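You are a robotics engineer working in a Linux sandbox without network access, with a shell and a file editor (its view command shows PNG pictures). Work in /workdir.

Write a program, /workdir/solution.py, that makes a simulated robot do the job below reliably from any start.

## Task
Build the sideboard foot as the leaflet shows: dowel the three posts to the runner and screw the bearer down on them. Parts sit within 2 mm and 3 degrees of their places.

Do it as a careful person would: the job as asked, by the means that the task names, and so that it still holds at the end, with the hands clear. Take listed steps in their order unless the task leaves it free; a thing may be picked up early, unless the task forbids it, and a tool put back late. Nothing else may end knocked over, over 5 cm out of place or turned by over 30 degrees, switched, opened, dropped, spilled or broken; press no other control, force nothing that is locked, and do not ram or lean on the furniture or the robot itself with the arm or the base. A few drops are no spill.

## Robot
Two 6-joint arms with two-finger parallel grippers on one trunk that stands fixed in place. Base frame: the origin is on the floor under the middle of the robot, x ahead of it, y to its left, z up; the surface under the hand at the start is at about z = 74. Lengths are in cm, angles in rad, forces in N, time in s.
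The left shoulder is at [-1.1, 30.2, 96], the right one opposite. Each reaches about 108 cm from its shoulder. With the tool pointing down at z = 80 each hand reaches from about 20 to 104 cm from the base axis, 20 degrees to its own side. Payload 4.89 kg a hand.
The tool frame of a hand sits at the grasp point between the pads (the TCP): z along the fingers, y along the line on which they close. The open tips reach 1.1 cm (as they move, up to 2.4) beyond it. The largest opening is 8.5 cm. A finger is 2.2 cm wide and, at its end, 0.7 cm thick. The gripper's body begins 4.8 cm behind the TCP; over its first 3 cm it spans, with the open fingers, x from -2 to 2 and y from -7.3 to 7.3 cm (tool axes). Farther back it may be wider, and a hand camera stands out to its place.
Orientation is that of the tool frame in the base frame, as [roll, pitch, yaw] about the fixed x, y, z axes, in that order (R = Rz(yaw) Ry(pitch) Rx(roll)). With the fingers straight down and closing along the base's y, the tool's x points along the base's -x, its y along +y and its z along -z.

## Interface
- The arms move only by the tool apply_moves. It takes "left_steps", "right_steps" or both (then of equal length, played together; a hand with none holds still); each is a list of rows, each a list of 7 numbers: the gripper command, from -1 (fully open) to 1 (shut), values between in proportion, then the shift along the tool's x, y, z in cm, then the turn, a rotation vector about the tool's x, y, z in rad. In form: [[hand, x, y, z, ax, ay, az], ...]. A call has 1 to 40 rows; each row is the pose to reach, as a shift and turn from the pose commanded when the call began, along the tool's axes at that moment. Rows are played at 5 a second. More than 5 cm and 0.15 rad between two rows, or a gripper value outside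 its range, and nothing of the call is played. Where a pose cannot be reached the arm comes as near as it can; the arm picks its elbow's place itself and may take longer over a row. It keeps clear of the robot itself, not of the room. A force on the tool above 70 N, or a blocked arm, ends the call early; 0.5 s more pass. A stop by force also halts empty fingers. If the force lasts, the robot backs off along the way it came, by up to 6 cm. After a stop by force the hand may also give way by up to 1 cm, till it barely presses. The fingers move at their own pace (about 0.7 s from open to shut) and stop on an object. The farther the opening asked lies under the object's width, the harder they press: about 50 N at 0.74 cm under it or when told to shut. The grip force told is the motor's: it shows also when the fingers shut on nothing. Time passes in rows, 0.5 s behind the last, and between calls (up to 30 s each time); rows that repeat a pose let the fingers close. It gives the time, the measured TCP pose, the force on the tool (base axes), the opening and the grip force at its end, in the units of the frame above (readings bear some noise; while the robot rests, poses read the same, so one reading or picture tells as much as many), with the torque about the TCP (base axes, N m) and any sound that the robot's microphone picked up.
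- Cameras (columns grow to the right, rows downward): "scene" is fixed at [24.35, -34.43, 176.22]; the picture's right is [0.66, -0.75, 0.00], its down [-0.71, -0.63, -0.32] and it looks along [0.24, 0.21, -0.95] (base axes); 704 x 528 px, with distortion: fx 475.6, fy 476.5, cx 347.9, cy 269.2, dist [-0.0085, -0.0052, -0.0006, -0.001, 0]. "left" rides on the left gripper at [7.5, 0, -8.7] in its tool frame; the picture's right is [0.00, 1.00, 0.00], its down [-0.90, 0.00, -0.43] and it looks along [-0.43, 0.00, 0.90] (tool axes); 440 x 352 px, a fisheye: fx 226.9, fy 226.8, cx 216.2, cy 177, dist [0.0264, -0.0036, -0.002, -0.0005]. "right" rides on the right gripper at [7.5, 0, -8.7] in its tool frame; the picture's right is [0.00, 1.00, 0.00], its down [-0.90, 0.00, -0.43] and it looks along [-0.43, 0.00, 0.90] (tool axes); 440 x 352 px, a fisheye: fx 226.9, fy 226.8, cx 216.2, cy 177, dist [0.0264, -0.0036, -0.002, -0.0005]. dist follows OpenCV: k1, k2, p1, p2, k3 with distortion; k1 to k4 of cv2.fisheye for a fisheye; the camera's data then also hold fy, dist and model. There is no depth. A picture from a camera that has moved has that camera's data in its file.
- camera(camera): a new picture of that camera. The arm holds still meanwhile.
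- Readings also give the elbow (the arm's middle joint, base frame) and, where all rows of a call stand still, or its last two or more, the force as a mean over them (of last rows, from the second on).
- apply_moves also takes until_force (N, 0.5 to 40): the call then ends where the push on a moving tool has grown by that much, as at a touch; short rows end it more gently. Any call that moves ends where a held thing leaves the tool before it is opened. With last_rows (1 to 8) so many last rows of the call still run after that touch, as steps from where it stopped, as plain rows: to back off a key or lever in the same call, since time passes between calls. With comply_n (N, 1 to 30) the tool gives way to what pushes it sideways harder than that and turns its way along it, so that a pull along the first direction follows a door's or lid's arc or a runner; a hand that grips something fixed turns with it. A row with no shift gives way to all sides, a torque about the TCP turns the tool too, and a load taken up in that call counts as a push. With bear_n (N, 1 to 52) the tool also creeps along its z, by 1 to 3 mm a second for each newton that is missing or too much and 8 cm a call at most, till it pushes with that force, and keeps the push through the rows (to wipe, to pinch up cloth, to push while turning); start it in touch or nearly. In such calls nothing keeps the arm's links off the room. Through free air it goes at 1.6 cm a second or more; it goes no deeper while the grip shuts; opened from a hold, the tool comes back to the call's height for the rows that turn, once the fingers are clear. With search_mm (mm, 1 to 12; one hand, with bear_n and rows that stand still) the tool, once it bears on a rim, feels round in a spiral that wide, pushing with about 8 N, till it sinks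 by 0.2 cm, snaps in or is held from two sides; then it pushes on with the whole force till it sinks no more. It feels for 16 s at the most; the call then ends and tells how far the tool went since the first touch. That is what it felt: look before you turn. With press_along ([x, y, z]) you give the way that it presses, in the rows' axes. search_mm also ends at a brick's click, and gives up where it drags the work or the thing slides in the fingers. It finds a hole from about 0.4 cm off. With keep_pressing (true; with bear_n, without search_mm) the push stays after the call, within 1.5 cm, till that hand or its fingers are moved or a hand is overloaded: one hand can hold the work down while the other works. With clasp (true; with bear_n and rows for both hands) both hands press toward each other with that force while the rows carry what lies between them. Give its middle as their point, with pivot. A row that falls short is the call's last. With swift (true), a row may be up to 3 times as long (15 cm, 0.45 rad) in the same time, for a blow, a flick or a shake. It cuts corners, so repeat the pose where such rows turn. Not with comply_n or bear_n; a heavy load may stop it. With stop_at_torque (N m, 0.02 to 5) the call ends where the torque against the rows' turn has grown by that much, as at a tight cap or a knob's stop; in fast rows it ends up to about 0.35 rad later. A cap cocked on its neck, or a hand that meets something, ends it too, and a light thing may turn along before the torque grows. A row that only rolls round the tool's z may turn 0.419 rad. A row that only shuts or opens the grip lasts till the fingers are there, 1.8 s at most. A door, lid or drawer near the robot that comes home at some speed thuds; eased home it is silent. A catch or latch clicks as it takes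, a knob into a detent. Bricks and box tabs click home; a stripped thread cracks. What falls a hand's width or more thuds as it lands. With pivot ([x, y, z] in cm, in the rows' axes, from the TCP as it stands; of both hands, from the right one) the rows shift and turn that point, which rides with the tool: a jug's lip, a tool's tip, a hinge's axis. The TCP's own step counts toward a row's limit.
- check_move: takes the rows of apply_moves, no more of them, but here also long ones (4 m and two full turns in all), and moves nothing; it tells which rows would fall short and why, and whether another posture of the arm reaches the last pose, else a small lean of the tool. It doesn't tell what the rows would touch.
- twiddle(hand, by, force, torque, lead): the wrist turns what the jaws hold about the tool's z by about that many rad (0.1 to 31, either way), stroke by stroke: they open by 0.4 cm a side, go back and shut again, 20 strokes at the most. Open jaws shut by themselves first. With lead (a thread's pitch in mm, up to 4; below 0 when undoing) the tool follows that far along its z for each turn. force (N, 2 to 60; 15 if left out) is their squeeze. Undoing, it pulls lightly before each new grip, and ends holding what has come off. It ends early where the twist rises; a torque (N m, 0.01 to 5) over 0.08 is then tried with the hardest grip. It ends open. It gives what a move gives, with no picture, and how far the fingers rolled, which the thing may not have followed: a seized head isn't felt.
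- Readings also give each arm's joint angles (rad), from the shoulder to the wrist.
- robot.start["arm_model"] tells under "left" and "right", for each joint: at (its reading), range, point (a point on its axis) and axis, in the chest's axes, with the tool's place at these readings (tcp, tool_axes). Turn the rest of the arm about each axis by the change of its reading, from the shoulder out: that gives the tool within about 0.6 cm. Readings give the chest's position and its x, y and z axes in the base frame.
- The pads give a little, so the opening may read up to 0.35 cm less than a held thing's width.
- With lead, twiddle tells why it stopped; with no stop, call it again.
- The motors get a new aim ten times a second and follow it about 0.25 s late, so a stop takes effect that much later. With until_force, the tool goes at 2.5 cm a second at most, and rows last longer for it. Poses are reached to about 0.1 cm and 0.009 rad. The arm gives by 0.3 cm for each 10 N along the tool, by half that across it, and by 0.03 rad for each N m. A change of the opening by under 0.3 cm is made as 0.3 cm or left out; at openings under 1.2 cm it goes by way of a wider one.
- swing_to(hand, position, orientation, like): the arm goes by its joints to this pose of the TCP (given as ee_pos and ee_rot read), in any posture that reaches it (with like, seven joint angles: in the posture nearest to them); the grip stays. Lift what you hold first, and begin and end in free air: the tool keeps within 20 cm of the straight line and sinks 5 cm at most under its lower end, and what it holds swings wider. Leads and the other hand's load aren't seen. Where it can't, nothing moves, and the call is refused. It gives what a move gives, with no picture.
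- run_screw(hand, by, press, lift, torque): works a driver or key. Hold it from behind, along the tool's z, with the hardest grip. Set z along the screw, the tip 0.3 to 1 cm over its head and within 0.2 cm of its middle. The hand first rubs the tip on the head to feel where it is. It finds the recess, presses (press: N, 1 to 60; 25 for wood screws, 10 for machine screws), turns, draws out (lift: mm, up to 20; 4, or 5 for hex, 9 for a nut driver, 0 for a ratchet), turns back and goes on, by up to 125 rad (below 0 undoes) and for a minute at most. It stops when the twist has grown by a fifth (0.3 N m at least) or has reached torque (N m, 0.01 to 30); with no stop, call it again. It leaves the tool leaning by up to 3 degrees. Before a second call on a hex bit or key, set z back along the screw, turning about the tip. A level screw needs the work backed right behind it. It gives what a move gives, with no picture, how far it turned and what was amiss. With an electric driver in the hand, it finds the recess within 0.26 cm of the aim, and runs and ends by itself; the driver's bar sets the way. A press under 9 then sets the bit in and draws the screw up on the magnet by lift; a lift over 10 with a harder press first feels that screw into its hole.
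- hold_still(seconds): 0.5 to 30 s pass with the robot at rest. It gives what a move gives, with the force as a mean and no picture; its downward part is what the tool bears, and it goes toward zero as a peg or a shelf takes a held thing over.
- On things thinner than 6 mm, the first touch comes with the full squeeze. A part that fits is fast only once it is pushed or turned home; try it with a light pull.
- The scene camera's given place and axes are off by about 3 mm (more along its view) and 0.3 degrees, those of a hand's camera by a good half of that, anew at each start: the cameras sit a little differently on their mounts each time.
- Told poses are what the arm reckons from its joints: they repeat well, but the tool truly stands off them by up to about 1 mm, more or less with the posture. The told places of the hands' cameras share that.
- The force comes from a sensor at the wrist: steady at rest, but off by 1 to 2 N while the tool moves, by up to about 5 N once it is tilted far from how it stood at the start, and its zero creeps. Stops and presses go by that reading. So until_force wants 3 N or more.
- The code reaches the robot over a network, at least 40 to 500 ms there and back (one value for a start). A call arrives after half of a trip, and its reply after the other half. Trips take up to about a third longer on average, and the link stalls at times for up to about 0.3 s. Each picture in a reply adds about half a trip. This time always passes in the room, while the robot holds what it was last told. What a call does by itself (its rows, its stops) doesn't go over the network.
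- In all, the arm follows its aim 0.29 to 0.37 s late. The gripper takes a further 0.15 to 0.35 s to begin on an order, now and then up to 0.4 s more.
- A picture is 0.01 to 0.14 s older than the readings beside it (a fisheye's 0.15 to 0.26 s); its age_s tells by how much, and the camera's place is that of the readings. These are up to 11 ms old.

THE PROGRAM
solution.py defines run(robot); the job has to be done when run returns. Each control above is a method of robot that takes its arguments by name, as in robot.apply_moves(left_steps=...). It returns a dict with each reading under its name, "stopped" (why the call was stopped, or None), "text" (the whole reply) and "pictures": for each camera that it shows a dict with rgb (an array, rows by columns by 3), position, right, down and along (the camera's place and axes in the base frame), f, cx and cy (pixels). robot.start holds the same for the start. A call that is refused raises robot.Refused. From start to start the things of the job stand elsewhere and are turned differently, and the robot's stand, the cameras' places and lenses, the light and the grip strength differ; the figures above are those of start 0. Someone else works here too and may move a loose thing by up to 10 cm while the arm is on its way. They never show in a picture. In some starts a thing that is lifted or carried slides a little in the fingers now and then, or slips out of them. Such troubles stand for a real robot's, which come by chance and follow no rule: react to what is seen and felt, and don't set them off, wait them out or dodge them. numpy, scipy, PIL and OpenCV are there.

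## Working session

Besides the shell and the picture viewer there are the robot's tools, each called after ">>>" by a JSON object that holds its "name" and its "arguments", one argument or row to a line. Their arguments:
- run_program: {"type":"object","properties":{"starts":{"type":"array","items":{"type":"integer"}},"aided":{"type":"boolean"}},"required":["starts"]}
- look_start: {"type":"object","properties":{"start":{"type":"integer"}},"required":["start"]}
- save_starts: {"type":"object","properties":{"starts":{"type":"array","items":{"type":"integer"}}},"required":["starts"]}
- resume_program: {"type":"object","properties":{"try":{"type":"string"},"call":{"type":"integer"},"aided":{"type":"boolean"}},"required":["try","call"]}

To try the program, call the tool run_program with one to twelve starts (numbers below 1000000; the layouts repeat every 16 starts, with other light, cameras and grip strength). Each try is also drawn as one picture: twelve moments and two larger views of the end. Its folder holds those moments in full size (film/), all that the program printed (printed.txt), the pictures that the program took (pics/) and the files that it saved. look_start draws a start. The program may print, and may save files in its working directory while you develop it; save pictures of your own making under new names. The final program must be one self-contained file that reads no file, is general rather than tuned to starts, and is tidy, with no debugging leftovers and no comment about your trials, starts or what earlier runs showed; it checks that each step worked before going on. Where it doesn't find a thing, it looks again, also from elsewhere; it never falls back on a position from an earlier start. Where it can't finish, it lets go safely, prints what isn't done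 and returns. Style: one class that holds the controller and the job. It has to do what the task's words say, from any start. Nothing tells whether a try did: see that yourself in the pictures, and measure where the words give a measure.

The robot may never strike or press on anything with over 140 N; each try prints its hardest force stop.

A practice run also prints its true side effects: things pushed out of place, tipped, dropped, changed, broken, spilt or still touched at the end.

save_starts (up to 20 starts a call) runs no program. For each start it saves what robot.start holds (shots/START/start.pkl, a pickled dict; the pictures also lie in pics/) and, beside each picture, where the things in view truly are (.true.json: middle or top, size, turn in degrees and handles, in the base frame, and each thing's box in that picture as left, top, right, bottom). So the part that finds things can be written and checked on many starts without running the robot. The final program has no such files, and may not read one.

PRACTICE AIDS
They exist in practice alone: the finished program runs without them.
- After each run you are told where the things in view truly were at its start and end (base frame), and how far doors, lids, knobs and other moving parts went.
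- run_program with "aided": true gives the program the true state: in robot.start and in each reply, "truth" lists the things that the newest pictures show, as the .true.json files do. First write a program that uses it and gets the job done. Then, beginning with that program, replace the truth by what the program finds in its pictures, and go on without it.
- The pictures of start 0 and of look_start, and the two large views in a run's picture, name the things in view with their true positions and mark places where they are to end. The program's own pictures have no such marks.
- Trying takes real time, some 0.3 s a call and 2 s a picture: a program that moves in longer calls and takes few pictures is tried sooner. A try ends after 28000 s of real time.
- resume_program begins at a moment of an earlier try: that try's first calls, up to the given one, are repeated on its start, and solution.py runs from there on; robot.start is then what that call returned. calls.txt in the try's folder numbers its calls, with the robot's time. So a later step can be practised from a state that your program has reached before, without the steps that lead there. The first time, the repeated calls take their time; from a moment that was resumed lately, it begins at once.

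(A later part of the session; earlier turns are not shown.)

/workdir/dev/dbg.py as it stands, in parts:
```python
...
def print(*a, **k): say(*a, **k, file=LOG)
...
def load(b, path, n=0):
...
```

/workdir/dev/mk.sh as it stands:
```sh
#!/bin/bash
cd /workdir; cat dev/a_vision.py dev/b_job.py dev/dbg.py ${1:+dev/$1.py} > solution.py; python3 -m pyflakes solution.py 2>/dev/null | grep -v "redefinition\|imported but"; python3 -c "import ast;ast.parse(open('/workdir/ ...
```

View /workdir/pics/a.png

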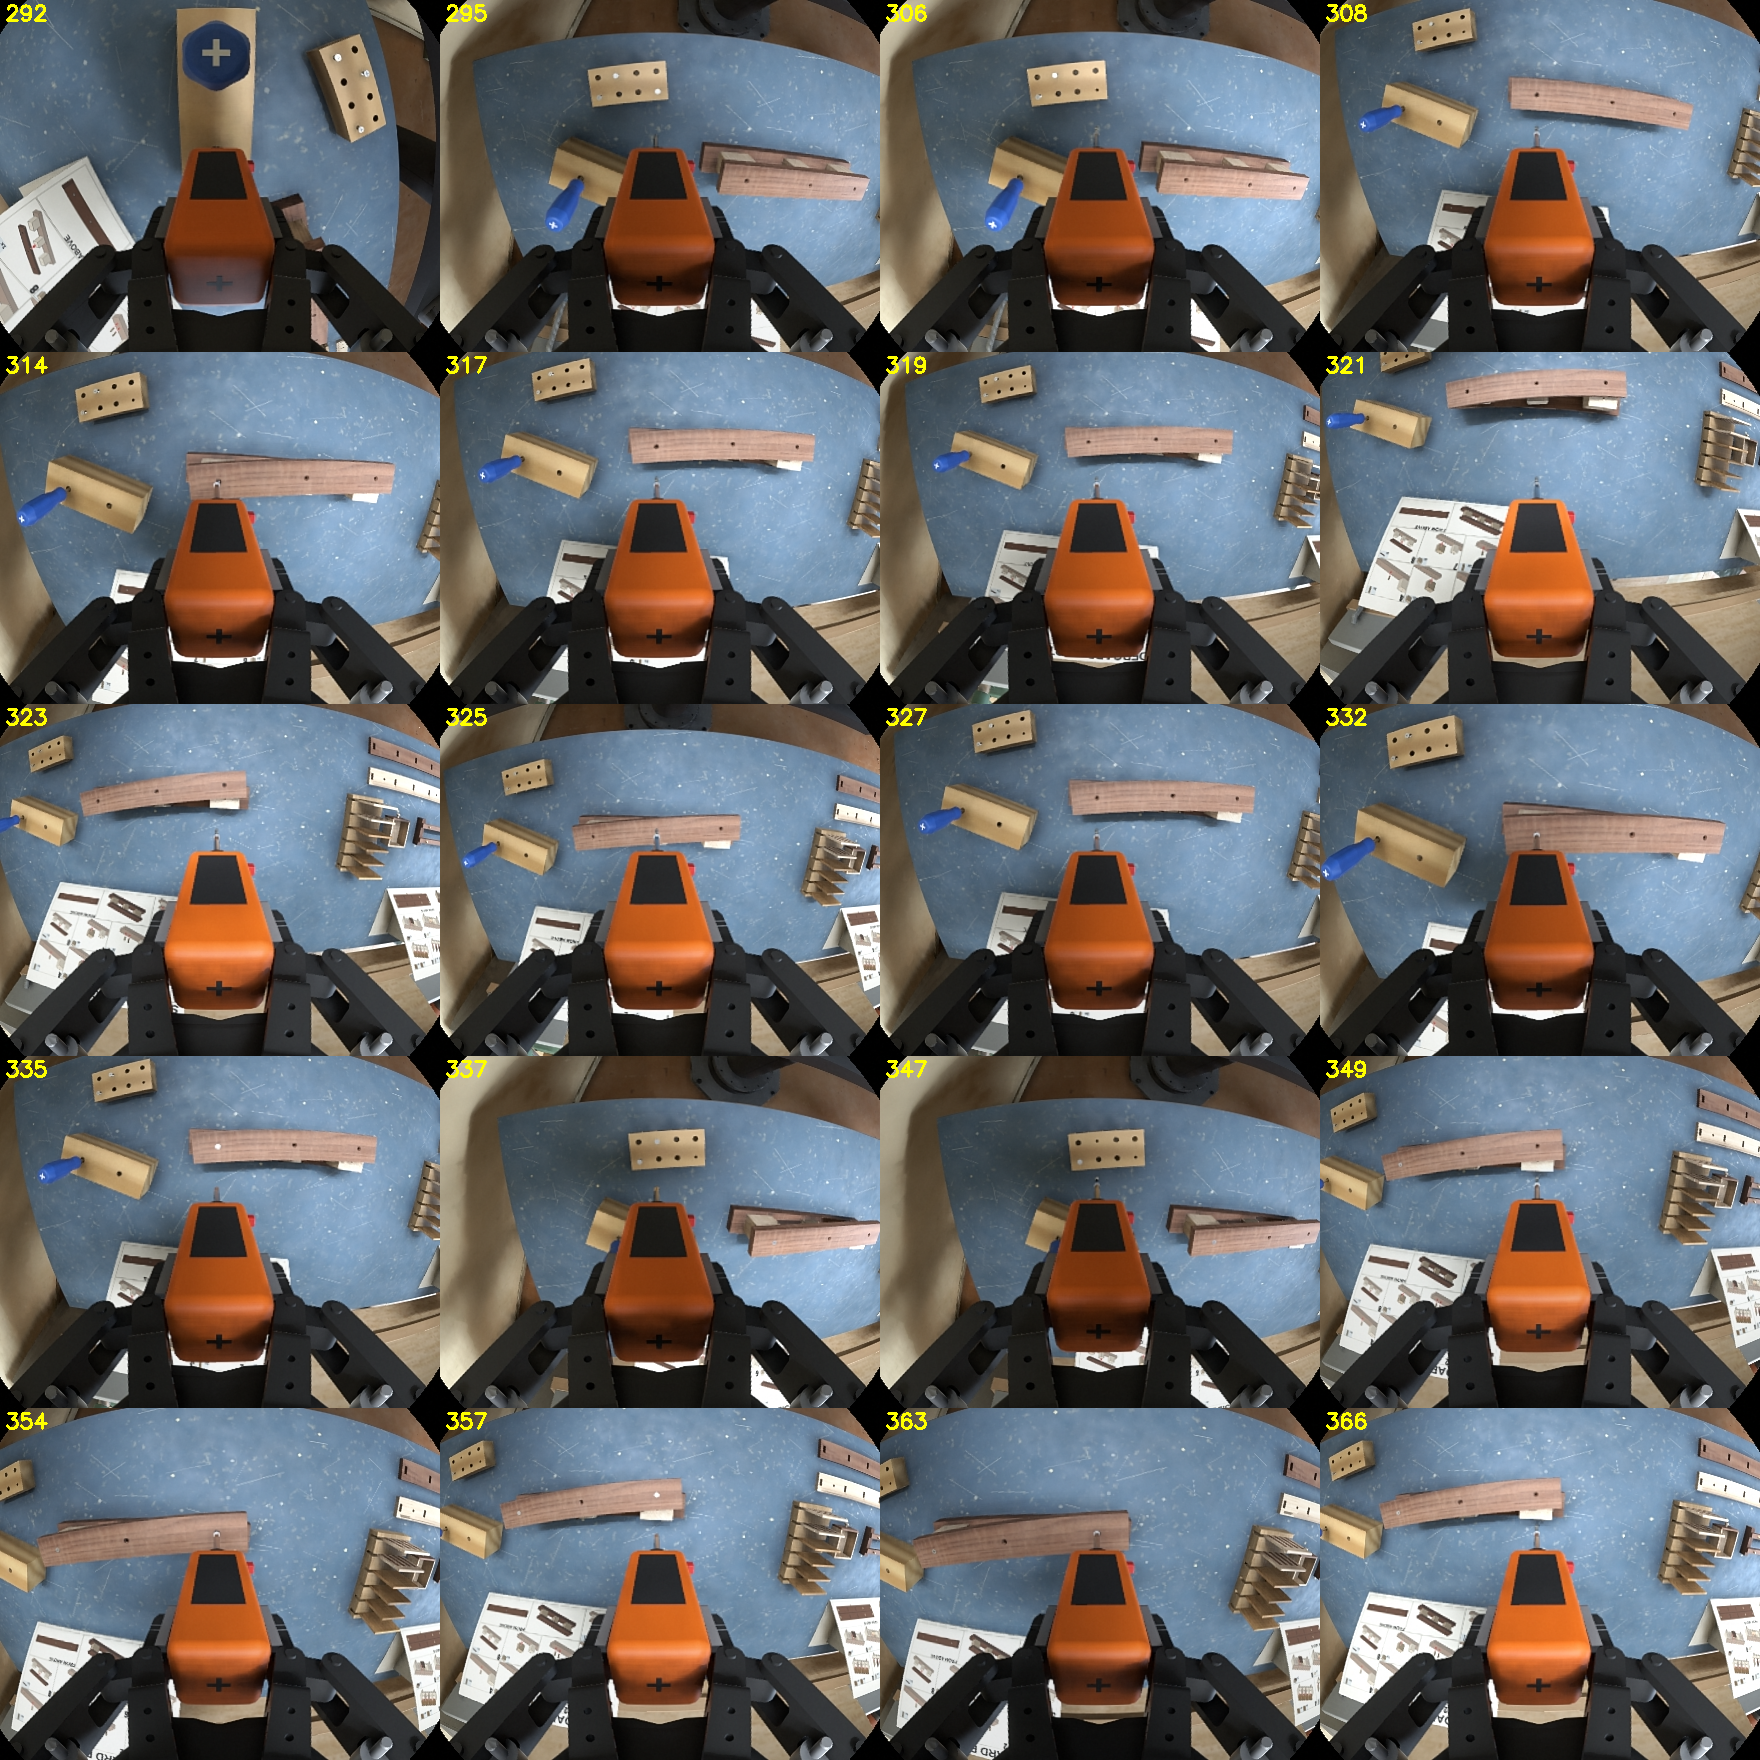

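```bash
cd /workdir; bash dev/mk.sh; cat dev/t38.py; cat dev/sum.sh; grep -h -A3 "run_driver<drive_screw" runs/036*/log.txt runs/032*/log.txt | grep -v "pic r\|TOUCH\|^--\|rise<" | cut -c1-260 | head -60
```

```text
exec(open('/workdir/dev/tlib.py').read())
import re
for run in sorted(sum((glob.glob(f'/workdir/runs/{a}*') for a in sys.argv[1:]),[])):
    name=os.path.basename(run); seen={}
    for n in pics(name):
        d=pickle.load(open(f'{run}/v{n:03d}.pkl','rb'))
        for t in d['truth'] or []:
            if t['name']=='wood screw' and 79<t['centre'][2]<86: seen[round(t['centre'][1]/6)]=t['centre'][2]
    log=open(run+'/log.txt').read()
    print(name,seen,'picks',len(re.findall('run_driver<take_screw',log)),'drives',len(re.findall('run_driver<drive_screw',log)),'regrips',len(re.findall('jaws<close_on<take_driver',log))-1,'bearer',len(re.findall('jaws<close_on<take_bearer',log)),
      'again',len(re.findall('pic . look_around<find_again',log))//4, 'tip err',np.max(np.abs([np.array(a.split(),float)-np.array(b.split(),float) for a,b in re.findall(r'pic r watch<drive_screw.*?TIP true \[(.*?)\] model \[(.*?)\]',log)] or [[0,0,0]]),axis=0))
#!/bin/bash
for d in /workdir/runs/$1*; do echo "== $(basename $d)"; grep -E "Stopped|CRASH|MOVED|built|slipped|REFUSED|Error" $d/log.txt | sed 's/Not done: \([^;]*\);.*/[\1]/' | cut -c1-170; done
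#293 t789 r run_driver<drive_screw<set_screw<persist<per [ 50.   -13.73 103.64] rot [-179.98    0.52 -178.49] F [ 0.2  0.2 -3.6] w 4.2 g 49 the twist has grown
      | heard: click
#312 t876 r run_driver<drive_screw<set_screw<persist<per [ 48.39  11.21 103.63] rot [-179.81    1.38 -178.32] F [-0.4 -0.1 -3.9] w 4.2 g 49 the twist has grown
      | heard: click
#340 t984 r run_driver<drive_screw<set_middle_screw<pers [ 49.21  -1.81 103.68] rot [ 179.01    1.89 -178.95] F [ 0.1  0.5 -2.9] w 4.2 g 48 the twist has grown
      | heard: click
#299 t643 r run_driver<drive_screw<set_screw<persist<per [ 50.54 -20.32 103.25] rot [ 179.41   -1.15 -178.72] F [-0.3 -1.  -3.6] w 4.22 g 57 the twist has grown
      | heard: click
#319 t745 r run_driver<drive_screw<set_screw<persist<per [ 43.9    3.75 103.25] rot [ 179.23   -0.52 -178.49] F [-0.2 -0.4 -3.4] w 4.22 g 57 the twist has grown
      | heard: click
#346 t846 r run_driver<drive_screw<set_middle_screw<pers [ 47.32  -7.93 103.35] rot [-179.98   -1.15 -178.09] F [-0.3 -1.2 -2.5] w 4.22 g 57 the twist has grown
      | heard: click
#281 t627 r run_driver<drive_screw<set_screw<persist<per [ 47.91 -16.96 103.2 ] rot [-179.41   -0.11 -178.72] F [ 0.5 -0.5 -4.3] w 4.2 g 46 the twist has grown
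      | heard: click
#302 t737 r run_driver<drive_screw<set_screw<persist<per [ 47.81   7.66 103.23] rot [ 179.52   -1.26 -178.78] F [ 0.7  0.1 -4. ] w 4.2 g 45 the twist has grown
      | heard: click
#329 t852 r run_driver<drive_screw<set_middle_screw<pers [ 48.27  -4.5  103.23] rot [-179.41   -1.89 -178.55] F [ 0.1 -0.5 -3.8] w 4.2 g 46 the twist has grown
      | heard: click
#288 t663 r run_driver<drive_screw<set_screw<persist<per [ 42.84 -18.03 103.38] rot [ 179.92    0.97 -178.72] F [-0.7 -0.9 -3.7] w 4.19 g 50 the twist has grown
      | heard: click
#307 t809 r run_driver<drive_screw<set_screw<persist<per [ 42.73   6.96 103.35] rot [ 179.92    0.92 -178.83] F [-0.2 -1.1 -3.7] w 4.19 g 50 the twist has grown
      | heard: click
#337 t920 r run_driver<drive_screw<set_middle_screw<pers [ 42.72  -5.37 103.31] rot [-179.52    1.2  -178.32] F [-0.1 -1.8 -2.3] w 4.19 g 51 the twist has grown
      | heard: click
#268 t570 r run_driver<drive_screw<set_screw<persist<per [ 47.57 -13.85 103.24] rot [ 179.64    1.2  -178.43] F [-0.6 -0.6 -3.3] w 4.22 g 51 the twist has grown
      | heard: click
#290 t673 r run_driver<drive_screw<set_screw<persist<per [ 48.2   11.2  103.21] rot [ 179.81    0.92 -178.2 ] F [-0.8 -0.7 -3.6] w 4.22 g 51 the twist has grown
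      | heard: click
#317 t797 r run_driver<drive_screw<set_middle_screw<pers [ 47.41  -1.29 103.24] rot [ 179.75    2.92 -178.49] F [-1.1 -0.6 -3.6] w 4.22 g 51 the twist has grown
      | heard: click
#285 t680 r run_driver<drive_screw<set_screw<persist<per [ 43.49 -19.63 103.6 ] rot [ 179.69    0.29 -178.72] F [ 1.1  0.2 -4.5] w 4.22 g 44 the twist has grown
      | heard: click
#306 t784 r run_driver<drive_screw<set_screw<persist<per [ 43.61   5.45 103.53] rot [ 179.81    0.69 -178.6 ] F [ 0.8  1.  -4.8] w 4.22 g 44 the twist has grown
      | heard: click
#334 t900 r run_driver<drive_screw<set_middle_screw<pers [ 43.55  -6.89 103.57] rot [-179.81    0.92 -178.32] F [ 0.3  0.2 -4.1] w 4.22 g 45 the twist has grown
      | heard: click
#335 t827 r run_driver<drive_screw<set_screw<persist<per [ 53.65 -30.02 103.37] rot [-179.98    0.8  -178.55] F [-0.7  0.1 -2.7] w 4.2 g 41 the twist has grown
      | heard: click
#357 t941 r run_driver<drive_screw<set_screw<persist<per [ 57.91  -5.36 103.83] rot [-179.92    1.09 -178.43] F [ 0.1 -0.3 -3.1] w 4.2 g 41 the twist has grown
      | heard: click
#386 t1084 r run_driver<drive_screw<set_middle_screw<pers [ 55.7  -17.89 105.4 ] rot [ 179.52    1.89 -178.72] F [ 0.4 -0.2 -3.2] w 4.2 g 41 the twist has grown
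      | heard: click
#292 t587 r run_driver<drive_screw<set_screw<persist<per [ 57.86 -25.97 103.32] rot [-179.92    2.01 -178.26] F [ 0.3  0.3 -3.2] w 4.21 g 44 the twist has grown
      | heard: click
#311 t690 r run_driver<drive_screw<set_screw<persist<per [ 49.93  -2.4  103.23] rot [ 179.29    3.32 -178.03] F [-0.2  0.  -4.3] w 4.21 g 44 the twist has grown
      | heard: click
#340 t799 r run_driver<drive_screw<set_middle_screw<pers [ 54.28 -13.84 103.24] rot [-179.69    2.64 -178.32] F [ 0.5  0.6 -3.5] w 4.21 g 44 the twist has grown
      | heard: click
#276 t710 r run_driver<drive_screw<set_screw<persist<per [ 45.32 -19.68 103.28] rot [ 179.81    1.2  -178.72] F [ 0.5  0.7 -3.6] w 4.2 g 44 the twist has grown
      | heard: click
#300 t826 r run_driver<drive_screw<set_screw<persist<per [ 43.75   5.15 103.86] rot [ 179.69    1.09 -178.43] F [ 0.7  0.4 -4. ] w 4.2 g 43 the twist has grown
      | heard: click
#329 t977 r run_driver<drive_screw<set_middle_screw<pers [ 44.61  -6.92 104.43] rot [-179.92    1.2  -178.72] F [ 0.9 -0.2 -3. ] w 4.2 g 43 the twist has grown
      | heard: click
#276 t619 r run_driver<drive_screw<set_screw<persist<per [ 55.6  -21.7  103.33] rot [-179.64    0.   -178.03] F [-0.8  0.6 -3.5] w 4.19 g 46 the twist has grown
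      | heard: click
#298 t726 r run_driver<drive_screw<set_screw<persist<per [ 51.86   2.73 103.34] rot [ 179.52    0.52 -178.72] F [-0.1  0.5 -3.3] w 4.19 g 46 the twist has grown
      | heard: click
#327 t851 r run_driver<drive_screw<set_middle_screw<pers [ 54.    -9.35 103.33] rot [ 179.92   -0.23 -178.89] F [-0.2  0.8 -2.9] w 4.19 g 47 the twist has grown
      | heard: click
```

>>> {"name": "run_program", "arguments": {
  "starts": [165],
  "aided": true
}}

```text
start 165: the program ran to its end; ended at 879 s after 348 calls; force stops 0; side effects: none; picture: runs/038_start165/film.png
truly, at the start (base frame, cm): foot runner middle [49.8, -6.0, 75.3], turned -94.0 degrees; wide post middle [42.8, 24.5, 77.0], turned 179.0 degrees; narrow post middle [56.9, 23.7, 77.0], turned -178.0 degrees; wide post middle [67.6, 11.7, 77.0], turned 158.0 degrees; foot bearer middle [37.3, -2.6, 74.9], turned -79.0 degrees; wooden dowel middle [33.8, -32.1, 77.8], turned -85.0 degrees; wooden dowel middle [34.1, -35.1, 77.8], turned -85.0 degrees; wood screw middle [34.4, -38.1, 76.6], turned -85.0 degrees; wooden dowel middle [34.6, -41.1, 77.8], turned -85.0 degrees; wood screw middle [36.9, -31.9, 76.6], turned -85.0 degrees; wooden dowel middle [37.1, -34.9, 77.8], turned -85.0 degrees; wooden dowel middle [37.3, -37.8, 77.8], turned -85.0 degrees; wood screw middle [37.6, -40.8, 76.6], turned -85.0 degrees; cross screwdriver middle [50.3, -44.4, 84.1], turned -114.0 degrees; electric cross screwdriver middle [53.7, -36.7, 89.9], turned -114.0 degrees; way bar (green end pushed in: it drives in; red: o middle [53.3, -36.5, 84.8], slid to 0.5 (shut -0.5, open 0.5)
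truly, at the end (base frame, cm): foot runner middle [50.0, -5.9, 75.3], turned -94.0 degrees; wide post middle [49.1, -18.4, 79.6], turned 28.0 degrees; narrow post middle [50.0, -5.9, 79.6], turned 60.0 degrees; wide post middle [50.9, 6.5, 79.6], turned 139.0 degrees; foot bearer middle [50.0, -5.9, 83.5], turned -94.0 degrees; electric cross screwdriver middle [53.7, -36.9, 89.9], turned -114.0 degrees; cross screwdriver middle [50.3, -44.4, 84.1], turned -114.0 degrees; striped model door middle [48.7, 42.5, 79.5], turned -90.0 degrees; striped model door middle [52.2, 42.5, 79.5], turned -90.0 degrees; wide back panel middle [55.7, 42.5, 79.5], turned -90.0 degrees; narrow back panel middle [59.2, 42.5, 79.5], turned -90.0 degrees; way bar (green end pushed in: it drives in; red: o middle [53.2, -36.6, 84.8], slid to 0.5 (shut -0.5, open 0.5); narrow back panel middle [62.7, 42.5, 79.5], turned -90.0 degrees; panel holder middle [57.5, 42.5, 75.5], turned -90.0 degrees; wide back panel middle [66.2, 42.5, 79.5], turned -90.0 degrees; model drawer middle [55.0, 54.8, 75.9], turned -90.0 degrees
truly, parts that move: way bar (green end pushed in: it drives in; red: o slides from -5 (shut) to 5 (open) mm: 5 at the start, 5 to 5 on the way, 5 at the end; electric cross screwdriver shaft turns from 0 (shut) to 360 (open) degrees: -0 at the start, -15541.7 to -0 on the way, -15541.7 at the end
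```

```bash
cd /workdir; cat > solution.py <<'EOF'
import numpy as np
def show(r):
    for t in r.get('truth') or []:
        if any(k in t['name'] for k in ('runner','bearer','post','wood screw','electric')): print('  T', {k:v for k,v in t.items() if k not in ('box','handles','size')})
def run(robot):
    print('\n'.join(l for l in robot.start['text'].split('\n') if not l.startswith(('left','truth'))))
    show(robot.camera(camera='right'))
    r=robot.run_screw(hand='right',by=125,press=35,lift=15)
    print('\n'.join(l for l in r['text'].split('\n') if not l.startswith(('left','truth'))))
    show(robot.camera(camera='right'))
EOF
```

```text
(no output)
```

>>> {"name": "resume_program", "arguments": {
  "try": "037_start165",
  "call": 269,
  "aided": true
}}

```text
start 165: the program ran to its end; ended at 594 s after 3 calls; force stops 0; side effects: foot drivers power is still touched; picture: runs/039_start165/film.png
truly, at the start (base frame, cm): foot runner middle [49.8, -6.0, 75.3], turned -94.0 degrees; wide post middle [42.8, 24.5, 77.0], turned 179.0 degrees; narrow post middle [56.9, 23.7, 77.0], turned -178.0 degrees; wide post middle [67.6, 11.7, 77.0], turned 158.0 degrees; foot bearer middle [37.3, -2.6, 74.9], turned -79.0 degrees; wooden dowel middle [33.8, -32.1, 77.8], turned -85.0 degrees; wooden dowel middle [34.1, -35.1, 77.8], turned -85.0 degrees; wood screw middle [34.4, -38.1, 76.6], turned -85.0 degrees; wooden dowel middle [34.6, -41.1, 77.8], turned -85.0 degrees; wood screw middle [36.9, -31.9, 76.6], turned -85.0 degrees; wooden dowel middle [37.1, -34.9, 77.8], turned -85.0 degrees; wooden dowel middle [37.3, -37.8, 77.8], turned -85.0 degrees; wood screw middle [37.6, -40.8, 76.6], turned -85.0 degrees; cross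 screwdriver middle [50.3, -44.4, 84.1], turned -114.0 degrees; electric cross screwdriver middle [53.7, -36.7, 89.9], turned -114.0 degrees; way bar (green end pushed in: it drives in; red: o middle [53.3, -36.5, 84.8], slid to 0.5 (shut -0.5, open 0.5)
truly, at the end (base frame, cm): foot runner middle [49.9, -5.9, 75.3], turned -94.0 degrees; wide post middle [49.0, -18.4, 79.6], turned -96.0 degrees; narrow post middle [49.9, -5.9, 79.6], turned -80.0 degrees; wide post middle [50.7, 6.5, 79.6], turned -82.0 degrees; foot bearer middle [49.9, -6.0, 83.5], turned -94.0 degrees; wood screw middle [34.4, -38.1, 76.6], turned -86.0 degrees; wood screw middle [49.0, -18.4, 82.2], turned -173.0 degrees; wood screw middle [37.6, -40.9, 76.6], turned -86.0 degrees; electric cross screwdriver middle [48.8, -18.7, 99.5], turned -178.0 degrees; way bar (green end pushed in: it drives in; red: o middle [48.8, -18.1, 94.5], slid to 0.5 (shut -0.5, open 0.5); electric cross screwdriver shaft middle [48.9, -18.5, 89.1], turned to -5128.4 degrees (shut 0.0, open 360.0); striped model door middle [48.7, 42.5, 79.5], turned -90.0 degrees; striped model door middle [52.2, 42.5, 79.5], turned -90.0 degrees; wide back panel middle [55.7, 42.5, 79.5], turned -90.0 degrees; narrow back panel middle [59.2, 42.5, 79.5], turned -90.0 degrees; narrow back panel middle [62.7, 42.5, 79.5], turned -90.0 degrees
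truly, parts that move: way bar (green end pushed in: it drives in; red: o slides from -5 (shut) to 5 (open) mm: 5 at the start, 5 to 5 on the way, 5 at the end; electric cross screwdriver shaft turns from 0 (shut) to 360 (open) degrees: -0 at the start, -5128.4 to 0.1 on the way, -5128.4 at the end
 -176.0, 'tilt': 90, 'foot_top_z': [76.6, 82.6]}
  T {'name': 'foot bearer', 'centre': [49.9, -6.0, 83.5], 'yaw': -94.0, 'tilt': 180, 'foot_top_z': [82.6, 84.4]}
  T {'name': 'wood screw', 'centre': [34.4, -38.1, 76.6], 'yaw': -86.0, 'tilt': 2, 'foot_top_z': [74.5, 78.8]}
  T {'name': 'wood screw', 'centre': [49.2, -18.5, 87.1], 'yaw': -16.0, 'tilt': 0, 'foot_top_z': [85.0, 89.3]}
  T {'name': 'wood screw', 'centre': [37.6, -40.9, 76.6], 'yaw': -86.0, 'tilt': 2, 'foot_top_z': [74.5, 78.8]}
  T {'name': 'electric cross screwdriver', 'centre': [49.1, -18.4, 104.3], 'yaw': 180.0, 'tilt': 0, 'foot_top_z': [97.6, 111.0]}
  T {'name': 'electric cross screwdriver shaft', 'centre': [49.2, -18.5, 93.9], 'moves': 'turns', 'axis': [0.0, 0.0, 1.0], 'pivot': [49.2, -18.5, 89.0], 'now': -642.5, 'shut_open': [0.0, 360.0]}
t: 593.9
right_ee_pos: [48.61, -18.73, 103.23]
right_ee_rot: [3.12, 0.026, -3.114]
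right_ft_force: [-0.5, -0.2, -3.9]
right_ft_torque: [0.02, -0.04, 0.02]
right_width: 4.19
right_grip_force: 48.8
right_joint angles: [0.213, -0.038, 0.0, 1.902, 1.894, 1.555, 0.183]
right_elbow: [4.18, -41.7, 138.52]
chest position: [0.01, -0.0, 96.0]
chest axes: [[1.0, 0.0, -0.0001], [0.0, 1.0, 0.0], [0.0001, 0.0, 1.0]]
heard: click
turned: 0.0
stopped: the twist has grown
  T {'name': 'foot runner', 'centre': [49.9, -5.9, 75.3], 'yaw': -94.0, 'tilt': 180, 'foot_top_z': [74.0, 76.6]}
  T {'name': 'wide post', 'centre': [49.0, -18.4, 79.6], 'yaw': -98.0, 'tilt': 90, 'foot_top_z': [76.6, 82.6]}
  T {'name': 'narrow post', 'centre': [49.9, -5.9, 79.6], 'yaw': -83.0, 'tilt': 90, 'foot_top_z': [76.6, 82.6]}
  T {'name': 'wide post', 'centre': [50.7, 6.5, 79.6], 'yaw': -82.0, 'tilt': 90, 'foot_top_z': [76.6, 82.6]}
  T {'name': 'foot bearer', 'centre': [49.9, -6.0, 83.5], 'yaw': -94.0, 'tilt': 180, 'foot_top_z': [82.6, 84.4]}
  T {'name': 'wood screw', 'centre': [34.4, -38.1, 76.6], 'yaw': -86.0, 'tilt': 2, 'foot_top_z': [74.5, 78.8]}
  T {'name': 'wood screw', 'centre': [49.0, -18.4, 82.2], 'yaw': -173.0, 'tilt': 0, 'foot_top_z': [80.1, 84.4]}
  T {'name': 'wood screw', 'centre': [37.6, -40.9, 76.6], 'yaw': -86.0, 'tilt': 2, 'foot_top_z': [74.5, 78.8]}
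  T {'name': 'electric cross screwdriver', 'centre': [48.8, -18.7, 99.5], 'yaw': -178.0, 'tilt': 1, 'foot_top_z': [92.7, 106.3]}
  T {'name': 'electric cross screwdriver shaft', 'centre': [48.9, -18.5, 89.1], 'moves': 'turns', 'axis': [-0.02, -0.02, 1.0], 'pivot': [49.0, -18.4, 84.2], 'now': -5128.4, 'shut_open': [0.0, 360.0]}
```

```bash
cd /workdir; cat > solution.py <<'EOF'
import numpy as np
def show(r):
    for t in r.get('truth') or []:
        if any(k in t['name'] for k in ('runner','bearer','post','wood screw','electric')): print('  T', t['name'], t['centre'], t.get('yaw'), t.get('tilt'))
def run(robot):
    show(robot.camera(camera='right'))
    print('\n'.join(l for l in robot.start['text'].split('\n') if not l.startswith(('left','truth','chest'))))
EOF
```

```text
(no output)
```

>>> {"name": "resume_program", "arguments": {
  "try": "037_start165",
  "call": 270,
  "aided": true
}}

```text
start 165: the program ran to its end; ended at 641 s after 1 calls; force stops 0; side effects: foot drivers power is still touched; picture: runs/040_start165/film.png
truly, at the start (base frame, cm): foot runner middle [49.8, -6.0, 75.3], turned -94.0 degrees; wide post middle [42.8, 24.5, 77.0], turned 179.0 degrees; narrow post middle [56.9, 23.7, 77.0], turned -178.0 degrees; wide post middle [67.6, 11.7, 77.0], turned 158.0 degrees; foot bearer middle [37.3, -2.6, 74.9], turned -79.0 degrees; wooden dowel middle [33.8, -32.1, 77.8], turned -85.0 degrees; wooden dowel middle [34.1, -35.1, 77.8], turned -85.0 degrees; wood screw middle [34.4, -38.1, 76.6], turned -85.0 degrees; wooden dowel middle [34.6, -41.1, 77.8], turned -85.0 degrees; wood screw middle [36.9, -31.9, 76.6], turned -85.0 degrees; wooden dowel middle [37.1, -34.9, 77.8], turned -85.0 degrees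; wooden dowel middle [37.3, -37.8, 77.8], turned -85.0 degrees; wood screw middle [37.6, -40.8, 76.6], turned -85.0 degrees; cross screwdriver middle [50.3, -44.4, 84.1], turned -114.0 degrees; electric cross screwdriver middle [53.7, -36.7, 89.9], turned -114.0 degrees; way bar (green end pushed in: it drives in; red: o middle [53.3, -36.5, 84.8], slid to 0.5 (shut -0.5, open 0.5)
truly, at the end (base frame, cm): foot runner middle [49.7, -5.8, 75.3], turned -93.0 degrees; wide post middle [49.1, -18.3, 79.6], turned -114.0 degrees; narrow post middle [49.7, -5.8, 79.6], turned -177.0 degrees; wide post middle [50.3, 6.6, 79.6], turned 134.0 degrees; foot bearer middle [48.4, -6.0, 83.5], turned -86.0 degrees; wood screw middle [34.4, -38.1, 76.6], turned -86.0 degrees; wood screw middle [49.1, -18.6, 85.0], turned -139.0 degrees; electric cross screwdriver middle [49.0, -18.7, 102.1], turned -180.0 degrees; way bar (green end pushed in: it drives in; red: o middle [49.0, -18.2, 97.1], slid to 0.5 (shut -0.5, open 0.5); electric cross screwdriver shaft middle [49.0, -18.7, 91.8], turned to -3287.3 degrees (shut 0.0, open 360.0); striped model door middle [48.7, 42.5, 79.5], turned -90.0 degrees; striped model door middle [52.2, 42.5, 79.5], turned -90.0 degrees; wide back panel middle [55.7, 42.5, 79.5], turned -90.0 degrees; narrow back panel middle [59.2, 42.5, 79.5], turned -90.0 degrees; narrow back panel middle [62.7, 42.5, 79.5], turned -90.0 degrees; cross screwdriver middle [50.3, -44.4, 84.1], turned -114.0 degrees
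truly, parts that move: way bar (green end pushed in: it drives in; red: o slides from -5 (shut) to 5 (open) mm: 5 at the start, 5 to 5 on the way, 5 at the end; electric cross screwdriver shaft turns from 0 (shut) to 360 (open) degrees: -642.5 at the start, -3287.3 to -642.5 on the way, -3287.3 at the end
  T foot runner [49.7, -5.8, 75.3] -93.0 180
  T wide post [49.1, -18.3, 79.6] -113.0 90
  T narrow post [49.7, -5.8, 79.6] -177.0 90
  T wide post [50.3, 6.6, 79.6] 119.0 90
  T foot bearer [48.4, -6.0, 83.5] -86.0 179
  T wood screw [34.4, -38.1, 76.6] -86.0 2
  T wood screw [49.1, -18.6, 85.0] -139.0 5
  T electric cross screwdriver [49.0, -18.7, 102.1] -180.0 0
  T electric cross screwdriver shaft [49.0, -18.7, 91.8] None None
t: 641.0
right_ee_pos: [48.89, -18.73, 105.88]
right_ee_rot: [3.138, 0.017, -3.142]
right_ft_force: [-0.3, 0.9, -3.6]
right_ft_torque: [-0.11, -0.1, 0.01]
right_width: 4.19
right_grip_force: 49.0
right_joint angles: [0.22, -0.042, 0.0, 1.833, 1.808, 1.571, 0.22]
right_elbow: [4.08, -41.7, 138.52]
turned: 0.0
stopped: the bit has found no recess
```

```bash
cd /workdir; python3 - <<'EOF'
import glob,re,os
for run in sorted(glob.glob('runs/03[02678]_*')):
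    L=[l.split() for l in open(run+'/calls.txt')]
    d=[round(float(b[1])-float(a[1])) for a,b in zip(L,L[1:]) if b[3]=='run_screw']
    print(os.path.basename(run),d)
EOF
grep -A12 "STEP 9" runs/038_start165/log.txt | cut -c1-200 | head -5; sed -n '/STEP 9/,/STEP 11/p' runs/038_start165/log.txt | cut -c1-190
```

```text
030_start128 []
030_start129 []
030_start130 []
030_start131 []
032_start138 [42, 34, 94, 94, 94, 45, 94, 36, 73, 39]
032_start139 []
032_start140 []
032_start141 [47, 71, 80, 46, 86, 77, 70, 32, 94, 71, 32]
032_start142 [32, 35, 94, 31, 101, 41, 36]
032_start143 [41, 30, 33, 30, 34, 32]
032_start144 [44, 30, 94, 38, 40, 68, 39]
032_start145 [66, 35, 46, 30, 33, 29]
032_start146 [44, 30]
032_start147 [32, 30, 94, 38, 54, 26, 32, 32]
032_start148 []
032_start149 [46, 36, 48, 35, 68, 61]
036_start150 [94, 94, 34, 34, 32, 30, 32, 32]
036_start151 [94, 32, 44, 32, 32, 30]
036_start152 [43, 35, 43, 35, 37, 32]
036_start153 [46, 36, 87, 30, 30, 30]
036_start154 [45, 32, 42, 30, 46, 35]
036_start155 [46, 31, 36, 35, 32, 33]
036_start156 [47, 34, 44, 31, 51, 34]
036_start157 [41, 31, 44, 33, 33, 32]
036_start158 [94, 31, 44, 33, 45, 51]
036_start160 [47, 33, 45, 29, 42, 33]
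036_start161 [42, 34, 42, 33, 43, 30]
037_start162 [42, 32, 43, 31, 32, 34]
037_start163 [43, 30, 94, 31, 30, 44, 30]
037_start164 [44, 35, 42, 30, 34, 30]
037_start165 [43, 78, 46, 71, 58, 76, 47, 62, 79]
037_start166 [28, 30, 45, 32, 30, 32]
037_start167 [42, 32, 37, 31, 29, 34]
037_start168 [42, 33, 44, 34, 41, 34]
037_start169 [42, 33, 40, 28, 36, 31]
037_start170 [44, 42, 30, 44, 30, 30, 31]
037_start171 [28, 31, 31, 29, 37, 33]
037_start172 [41, 30, 42, 33, 39, 32]
037_start173 [42, 34, 45, 36, 48, 36]
038_start165 [45, 30, 43, 32, 43, 31]
STEP 9 lay the bearer on the posts
#227 t442 l travel<watch<set_bearer [55.03 -6.23 90.95] F [-0.2 -0.3  1.8] w 0.0 g 41 
#228 pic l watch<set_bearer<persist<persist 
   fit runner q0.82 n[170 230] m0 d [ 0.01 -0.02  0.  ] [ 0.  0. -0.] err [0.   0.03 0.  ] fit_thing<best<watch<set_beare
   fit runner q0.83 n[170 230] m0 d [ 0.01 -0.02  0.  ] [ 0.  0. -0.] err [0.   0.03 0.  ] fit_thing<best<watch<set_beare
STEP 9 lay the bearer on the posts
#227 t442 l travel<watch<set_bearer [55.03 -6.23 90.95] F [-0.2 -0.3  1.8] w 0.0 g 41 
#228 pic l watch<set_bearer<persist<persist 
   fit runner q0.82 n[170 230] m0 d [ 0.01 -0.02  0.  ] [ 0.  0. -0.] err [0.   0.03 0.  ] fit_thing<best<watch<set_beare
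   fit runner q0.83 n[170 230] m0 d [ 0.01 -0.02  0.  ] [ 0.  0. -0.] err [0.   0.03 0.  ] fit_thing<best<watch<set_beare
#229 t445 l travel<watch<take_bearer<set_bearer [41.94 -1.62 90.92] F [ 0.9 -0.1  0.8] w 7.49 g 0 
#230 pic l watch<take_bearer<set_bearer<persist 
   fit bearer q1.00 n[84 56] m3 d [0.03 0.29 0.  ] [0. 0. 0.] err [-0.02  0.06 -0.  ] fit_thing<best<watch<take_bear
   fit bearer q1.00 n[84 56] m3 d [0.03 0.29 0.  ] [0. 0. 0.] err [-0.02  0.06 -0.  ] fit_thing<best<watch<take_bear
#231 t450 l travel<close_on<take_bearer<set_bearer [37.29 -2.57 81.76] F [-0.2  0.6  1.2] w 7.49 g 0 
#232 t453 l lower<close_on<take_bearer<set_bearer [37.31 -2.58 76.27] F [0.6 0.1 1.2] w 7.49 g 0 
#233 t455 l jaws<close_on<take_bearer<set_bearer<persist [37.3  -2.58 76.28] F [0.2 0.4 1.2] w 4.99 g 50 
#234 pic l take_bearer<set_bearer<persist<persist 
   fit bearer q0.65 n[21  4] m1 d [-0.01  0.09  0.  ] [ 0.   0.  -0.3] err [ 0.07  0.08 -0.  ] fit_thing<take_bearer<set_bear
#235 t457 l take_bearer<set_bearer<persist [37.3  -2.54 77.78] F [ 0.2  0.7 -1.6] w 4.99 g 50 
#236 t458 l travel<lay_bearer<set_bearer<persist [39.03 -5.03 77.73] F [ 0.6  0.9 -0.6] w 4.99 g 50 
#237 t461 l lay_bearer<set_bearer<persist<persist [50.03 -5.86 87.36] F [-0.3  0.2 -1.4] w 4.99 g 50 
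#238 t463 l lower<lay_bearer<set_bearer<persist [50.   -5.87 85.63] F [ 0.4  0.2 -0.2] w 4.99 g 50 
#239 t465 l lower<lay_bearer<set_bearer<persist [50.02 -5.87 84.86] F [ 0.2  0.2 -0.5] w 4.99 g 50 TOUCH
#240 t468 l jaws<let_go<lay_bearer<set_bearer<persist [50.03 -5.88 84.86] F [-0.1 -0.5  1.4] w 7.52 g 0 
#241 t469 l lay_bearer<set_bearer<persist [50.   -5.86 89.89] F [-0.4  0.5  0.4] w 7.52 g 0 
#242 t473 l travel<watch<set_bearer [55.02 -6.27 93.4 ] F [-0.3  0.6  0.8] w 7.52 g 0 
#243 pic l watch<set_bearer<persist<persist 
   fit bearer q1.00 n[56 44] m3 d [-0.01  0.02  0.  ] [0. 0. 0.] err [ 0.02  0.04 -0.  ] fit_thing<best<watch<set_beare
   fit bearer q1.00 n[56 44] m3 d [-0.01  0.02  0.  ] [0. 0. 0.] err [ 0.02  0.04 -0.  ] fit_thing<best<watch<set_beare
STATE 10 call 243
STEP 10 drive the right screw
#244 t478 l travel<park<set_screw<persist [ 48.08  42.05 105.89] F [0.1 0.4 1. ] w 7.52 g 0 
#245 t481 r travel<watch<take_driver<take_screw [ 53.3  -36.69 100.97] F [-0.4  0.4  0.2] w 7.07 g 0 
#246 pic r watch<take_driver<take_screw<set_screw 
   fit tool block q0.89 n[100 145] m0 d [-0.16  0.24  0.  ] [ 0.   0.  -0.2] err [] fit_thing<best<watch<take_driv
   fit tool block q0.88 n[100 145] m0 d [-0.16  0.24  0.  ] [ 0.   0.  -0.2] err [] fit_thing<best<watch<take_driv
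#247 t486 r travel<take_driver<take_screw<set_screw [ 53.58 -36.67 100.95] F [-0.2  0.3  1.1] w 7.07 g 0 
#248 pic r take_driver<take_screw<set_screw<persist 
   fit driver q0.80 n[ 65 177] m0 d [-0.01 -0.08  0.  ] [0.  0.  0.2] err [-0.07  0.02  1.35] fit_thing<take_driver<take_scr
#249 t488 r travel<close_on<take_driver<take_screw<set_s [ 53.58 -36.61  99.08] F [-0.3 -0.2  0.2] w 7.07 g 0 
#250 t491 r lower<close_on<take_driver<take_screw<set_sc [ 53.59 -36.63  93.55] F [-0.5  0.5  1.3] w 7.07 g 0 
#251 t492 r settle<close_on<take_driver<take_screw<set_s [ 53.59 -36.63  93.57] F [-0.5  0.5  1.2] w 7.07 g 0 
#252 t494 r settle<close_on<take_driver<take_screw<set_s [ 53.64 -36.72  93.59] F [-0.1  0.6  0.8] w 7.07 g 0 
#253 t496 r jaws<close_on<take_driver<take_screw<set_scr [ 53.66 -36.73  93.59] F [-0.8  0.3  1.7] w 4.19 g 50 
#254 pic r take_driver<take_screw<set_screw<persist<persist INHAND driver [-0.04 -0.02  3.69] tilt 0 model [-0.   -0.    2.34]
#255 t499 r take_driver<take_screw<set_screw [ 53.63 -36.72 101.58] F [-0.9  0.8 -3.1] w 4.19 g 50 
#256 t503 r travel<watch<watch_slot<take_screw [ 41.7  -31.81 104.62] F [-0.7  0.  -2.4] w 4.19 g 50 
#257 pic r watch<watch_slot<take_screw<set_screw TIP true [ 0.   -0.11 18.97] model [-0.   -0.   18.96]
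   fit stand q1.00 n[56 40] m0 d [-0.02  0.01  0.  ] [0.  0.  0.1] err [] fit_thing<best<watch<watch_slo
   fit stand q1.00 n[56 40] m0 d [-0.02  0.01  0.  ] [0.  0.  0.1] err [] fit_thing<best<watch<watch_slo
#258 t505 r take_screw<set_screw<persist<persist [ 36.75 -31.75 103.67] F [-0.5 -0.5 -2.4] w 4.19 g 51 
#259 t507 r bring_bit<take_screw<set_screw<persist [ 36.7  -31.8   99.45] F [-0.1 -0.3 -1.9] w 4.19 g 50 
#260 t508 r lower<bring_bit<take_screw<set_screw [ 36.74 -31.81  98.28] F [-0.1 -0.2 -2.5] w 4.19 g 50 
#261 t510 r settle<bring_bit<take_screw<set_screw [ 36.74 -31.81  98.29] F [-0.3  0.2 -2.6] w 4.19 g 50 
#262 t511 r settle<bring_bit<take_screw<set_screw [ 36.78 -31.89  98.26] F [-0.6  0.4 -2.6] w 4.19 g 50 
#263 t556 r run_driver<take_screw<set_screw<persist<pers [ 36.67 -31.81  99.53] rot [179.52   0.17 114.2 ] F [-0.4 -0.1 -3.2] w 4.19 g 49 
#264 t558 r take_screw<set_screw<persist [ 36.67 -31.8  102.54] F [ 0.1  0.3 -3.3] w 4.19 g 50 
#265 t559 r take_screw<set_screw<persist [ 36.65 -31.84 105.52] F [ 0.2 -0.1 -3.3] w 4.19 g 50 
#266 t563 r travel<watch<watch_slot<take_screw [ 41.75 -31.79 104.8 ] F [-0.6 -0.1 -2.1] w 4.19 g 49 
#267 pic r watch<watch_slot<take_screw<set_screw TIP true [ 0.12 -0.13 18.95] model [ 0.15  0.   18.97]
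   fit stand q1.00 n[56 40] m0 d [-0.03  0.    0.  ] [ 0.   0.  -0.1] err [] fit_thing<best<watch<watch_slo
   fit stand q1.00 n[56 40] m0 d [-0.03  0.    0.  ] [ 0.   0.  -0.1] err [] fit_thing<best<watch<watch_slo
#268 t566 r travel<watch<drive_screw<set_screw [ 53.04 -18.3  112.6 ] F [-0.3 -0.1 -2.5] w 4.19 g 50 
#269 pic r watch<drive_screw<set_screw<persist TIP true [ 0.06 -0.03 18.95] model [ 0.29  0.   19.06]
   fit runner q0.98 n[84 50] m0 d [-0.02 -0.07  0.  ] [ 0.   0.  -0.1] err [-0.07  0.05  0.  ] fit_thing<best<watch<drive_scr
   fit runner q0.97 n[84 50] m0 d [-0.02 -0.07  0.  ] [ 0.   0.  -0.1] err [-0.07  0.05  0.  ] fit_thing<best<watch<drive_scr
#270 t569 r bring_bit<drive_screw<set_screw<persist [ 48.91 -18.29 109.32] F [-0.8  0.  -3. ] w 4.19 g 50 
#271 t571 r lower<bring_bit<drive_screw<set_screw [ 48.92 -18.28 108.11] F [-0.2  0.1 -2.3] w 4.19 g 50 
#272 t601 r run_driver<drive_screw<set_screw<persist<per [ 48.78 -18.43 103.24] rot [ 179.81    1.32 -178.32] F [-0.4  0.4 -3.8] w 4.19 g 49 the twist has grown
      | heard: click
#273 pic r drive_screw<set_screw<persist<persist TIP true [ 0.27 -0.04 18.99] model [ 0.24  0.   18.98]
#274 t603 r rise<drive_screw<set_screw<persist [ 48.75 -18.42 109.44] F [-0.1  0.5 -2.9] w 4.19 g 50 
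#275 t605 r travel<drive_screw<set_screw [ 52.95 -18.31 112.6 ] F [-0.9  0.5 -2.7] w 4.19 g 49 
#276 pic r drive_screw<set_screw<persist<persist TIP true [ 0.13 -0.02 18.95] model [ 0.41  0.   19.01]
STATE 11 call 276
STEP 11 drive the left screw
```

```bash
cd /workdir; for r in 036_start150 036_start151 036_start158; do echo == $r; sed -n '/STEP 10/,/STEP 11/p' runs/$r/log.txt | grep -A1 "run_driver<take\|TIP\|settle<bring_bit<take" | grep -v "fit \|^--\|take_screw<set_screw<persist \[" | cut -c1-200 | head -24; done; python3 - <<'EOF'
import pickle,glob
for f in sorted(glob.glob('/workdir/runs/036_start150/v2[5-9]*.pkl')):
    d=pickle.load(open(f,'rb'))
    if 'watch_slot' in d['who']: print(f[-8:],[(t['centre'],t.get('tilt')) for t in d['truth'] if t['name']=='wood screw'])
EOF
```

```text
== 036_start150
#261 pic r watch<watch_slot<take_screw<set_screw TIP true [-0.06 -0.02 18.97] model [ 0.    0.   18.98]
#265 t586 r run_driver<take_screw<set_screw<persist<pers [ 38.66 -30.01  98.34] rot [178.2    0.97 114.2 ] F [ 0.1 -0.2 -3.2] w 4.2 g 48 the bit has found no recess
#269 pic r watch<watch_slot<take_screw<set_screw TIP true [ 0.02 -0.1  19.33] model [ 0.05  0.   19.03]
#273 t600 r settle<bring_bit<take_screw<set_screw [ 39.48 -29.69  98.8 ] F [ 0.4  0.  -2.9] w 4.2 g 48 
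#274 t601 r settle<bring_bit<take_screw<set_screw [ 39.46 -29.81  98.82] F [ 0.6  0.3 -2.7] w 4.2 g 48 
#275 t695 r run_driver<take_screw<set_screw<persist<pers [ 39.18 -29.91  97.45] rot [179.29   1.2  113.8 ] F [ 0.2  0.1 -2.8] w 4.2 g 49 the bit has found no recess
#279 pic r watch<watch_slot<take_screw<set_screw TIP true [ 0.08 -0.09 19.39] model [ 0.05  0.   19.46]
#283 t708 r settle<bring_bit<take_screw<set_screw [ 40.42 -29.81  99.  ] F [ 0.1  0.2 -2.9] w 4.2 g 49 
#284 t742 r run_driver<take_screw<set_screw<persist<pers [ 39.99 -29.83  99.98] rot [ 179.92    0.92 -179.98] F [ 0.2 -0.1 -3.2] w 4.2 g 49 
#288 pic r watch<watch_slot<take_screw<set_screw TIP true [ 0.1  -0.01 19.37] model [ 0.11  0.   19.62]
#290 pic r watch<drive_screw<set_screw<persist TIP true [ 0.1  -0.01 19.39] model [ 0.19  0.   19.59]
#294 pic r drive_screw<set_screw<persist<persist TIP true [-0.02 -0.11 19.39] model [ 0.19  0.   19.54]
#295 t791 r rise<drive_screw<set_screw<persist [ 49.95 -13.77 110.03] F [ 0.5  0.1 -3.4] w 4.2 g 49 
#297 pic r drive_screw<set_screw<persist<persist TIP true [ 0.1  -0.   19.39] model [ 0.23  0.   19.6 ]
STATE 11 call 297
== 036_start151
#285 pic r watch<watch_slot<take_screw<set_screw TIP true [-0.29 -0.08 18.81] model [ 0.    0.   18.91]
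#289 t504 r settle<bring_bit<take_screw<set_screw [ 35.49 -26.17  98.16] F [-0.3 -1.2 -1.5] w 4.22 g 58 
#290 t598 r run_driver<take_screw<set_screw<persist<pers [ 35.69 -26.4   97.88] rot [179.58  -1.09 114.43] F [-0.2 -0.6 -3.1] w 4.22 g 57 the bit has found no recess
#294 pic r watch<watch_slot<take_screw<set_screw TIP true [-0.2   0.06 18.95] model [-0.23  0.   18.91]
#296 pic r watch<drive_screw<set_screw<persist TIP true [-0.26  0.05 18.95] model [-0.17  0.   18.93]
#300 pic r drive_screw<set_screw<persist<persist TIP true [-0.44 -0.03 18.85] model [-0.21  0.   18.91]
#301 t645 r rise<drive_screw<set_screw<persist [ 50.53 -20.37 109.38] F [ 0.3 -1.1 -2.7] w 4.22 g 57 
#303 pic r drive_screw<set_screw<persist<persist TIP true [-0.39  0.02 18.96] model [-0.27  0.   18.92]
STATE 11 call 303
== 036_start158
#262 pic r watch<watch_slot<take_screw<set_screw TIP true [ 0.02 -0.14 18.88] model [ 0.  0. 19.]
#266 t569 r settle<bring_bit<take_screw<set_screw [ 31.57 -33.11  98.39] F [ 0.3  0.1 -2.5] w 4.2 g 43 
#267 t664 r run_driver<take_screw<set_screw<persist<pers [ 31.43 -34.05  97.69] rot [178.43  -1.49 114.08] F [ 0.8  1.  -2.8] w 4.2 g 43 the bit has found no recess
#271 pic r watch<watch_slot<take_screw<set_screw TIP true [ 0.01 -0.02 18.98] model [ 0.09  0.   18.96]
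#273 pic r watch<drive_screw<set_screw<persist TIP true [ 0.12  0.02 18.99] model [ 0.11  0.   19.07]
#277 pic r drive_screw<set_screw<persist<persist TIP true [ 0.13 -0.09 19.03] model [ 0.06  0.   19.03]
#278 t713 r rise<drive_screw<set_screw<persist [ 45.32 -19.69 109.47] F [ 1.   0.5 -3.2] w 4.2 g 43 
#280 pic r drive_screw<set_screw<persist<persist TIP true [ 0.05 -0.06 18.97] model [ 0.14  0.   19.04]
STATE 11 call 280
v261.pkl [([33.7, -33.3, 76.6], 1), ([39.4, -29.7, 76.6], 1)]
v269.pkl [([34.0, -33.2, 76.6], 2), ([39.7, -29.7, 76.6], 3)]
v279.pkl [([34.3, -33.1, 76.6], 2), ([40.1, -29.8, 76.6], 3)]
v288.pkl [([34.3, -33.1, 76.6], 2), ([45.2, -29.9, 84.1], 0)]
v299.pkl [([34.3, -33.1, 76.6], 2), ([50.1, -13.8, 82.2], 0)]
```

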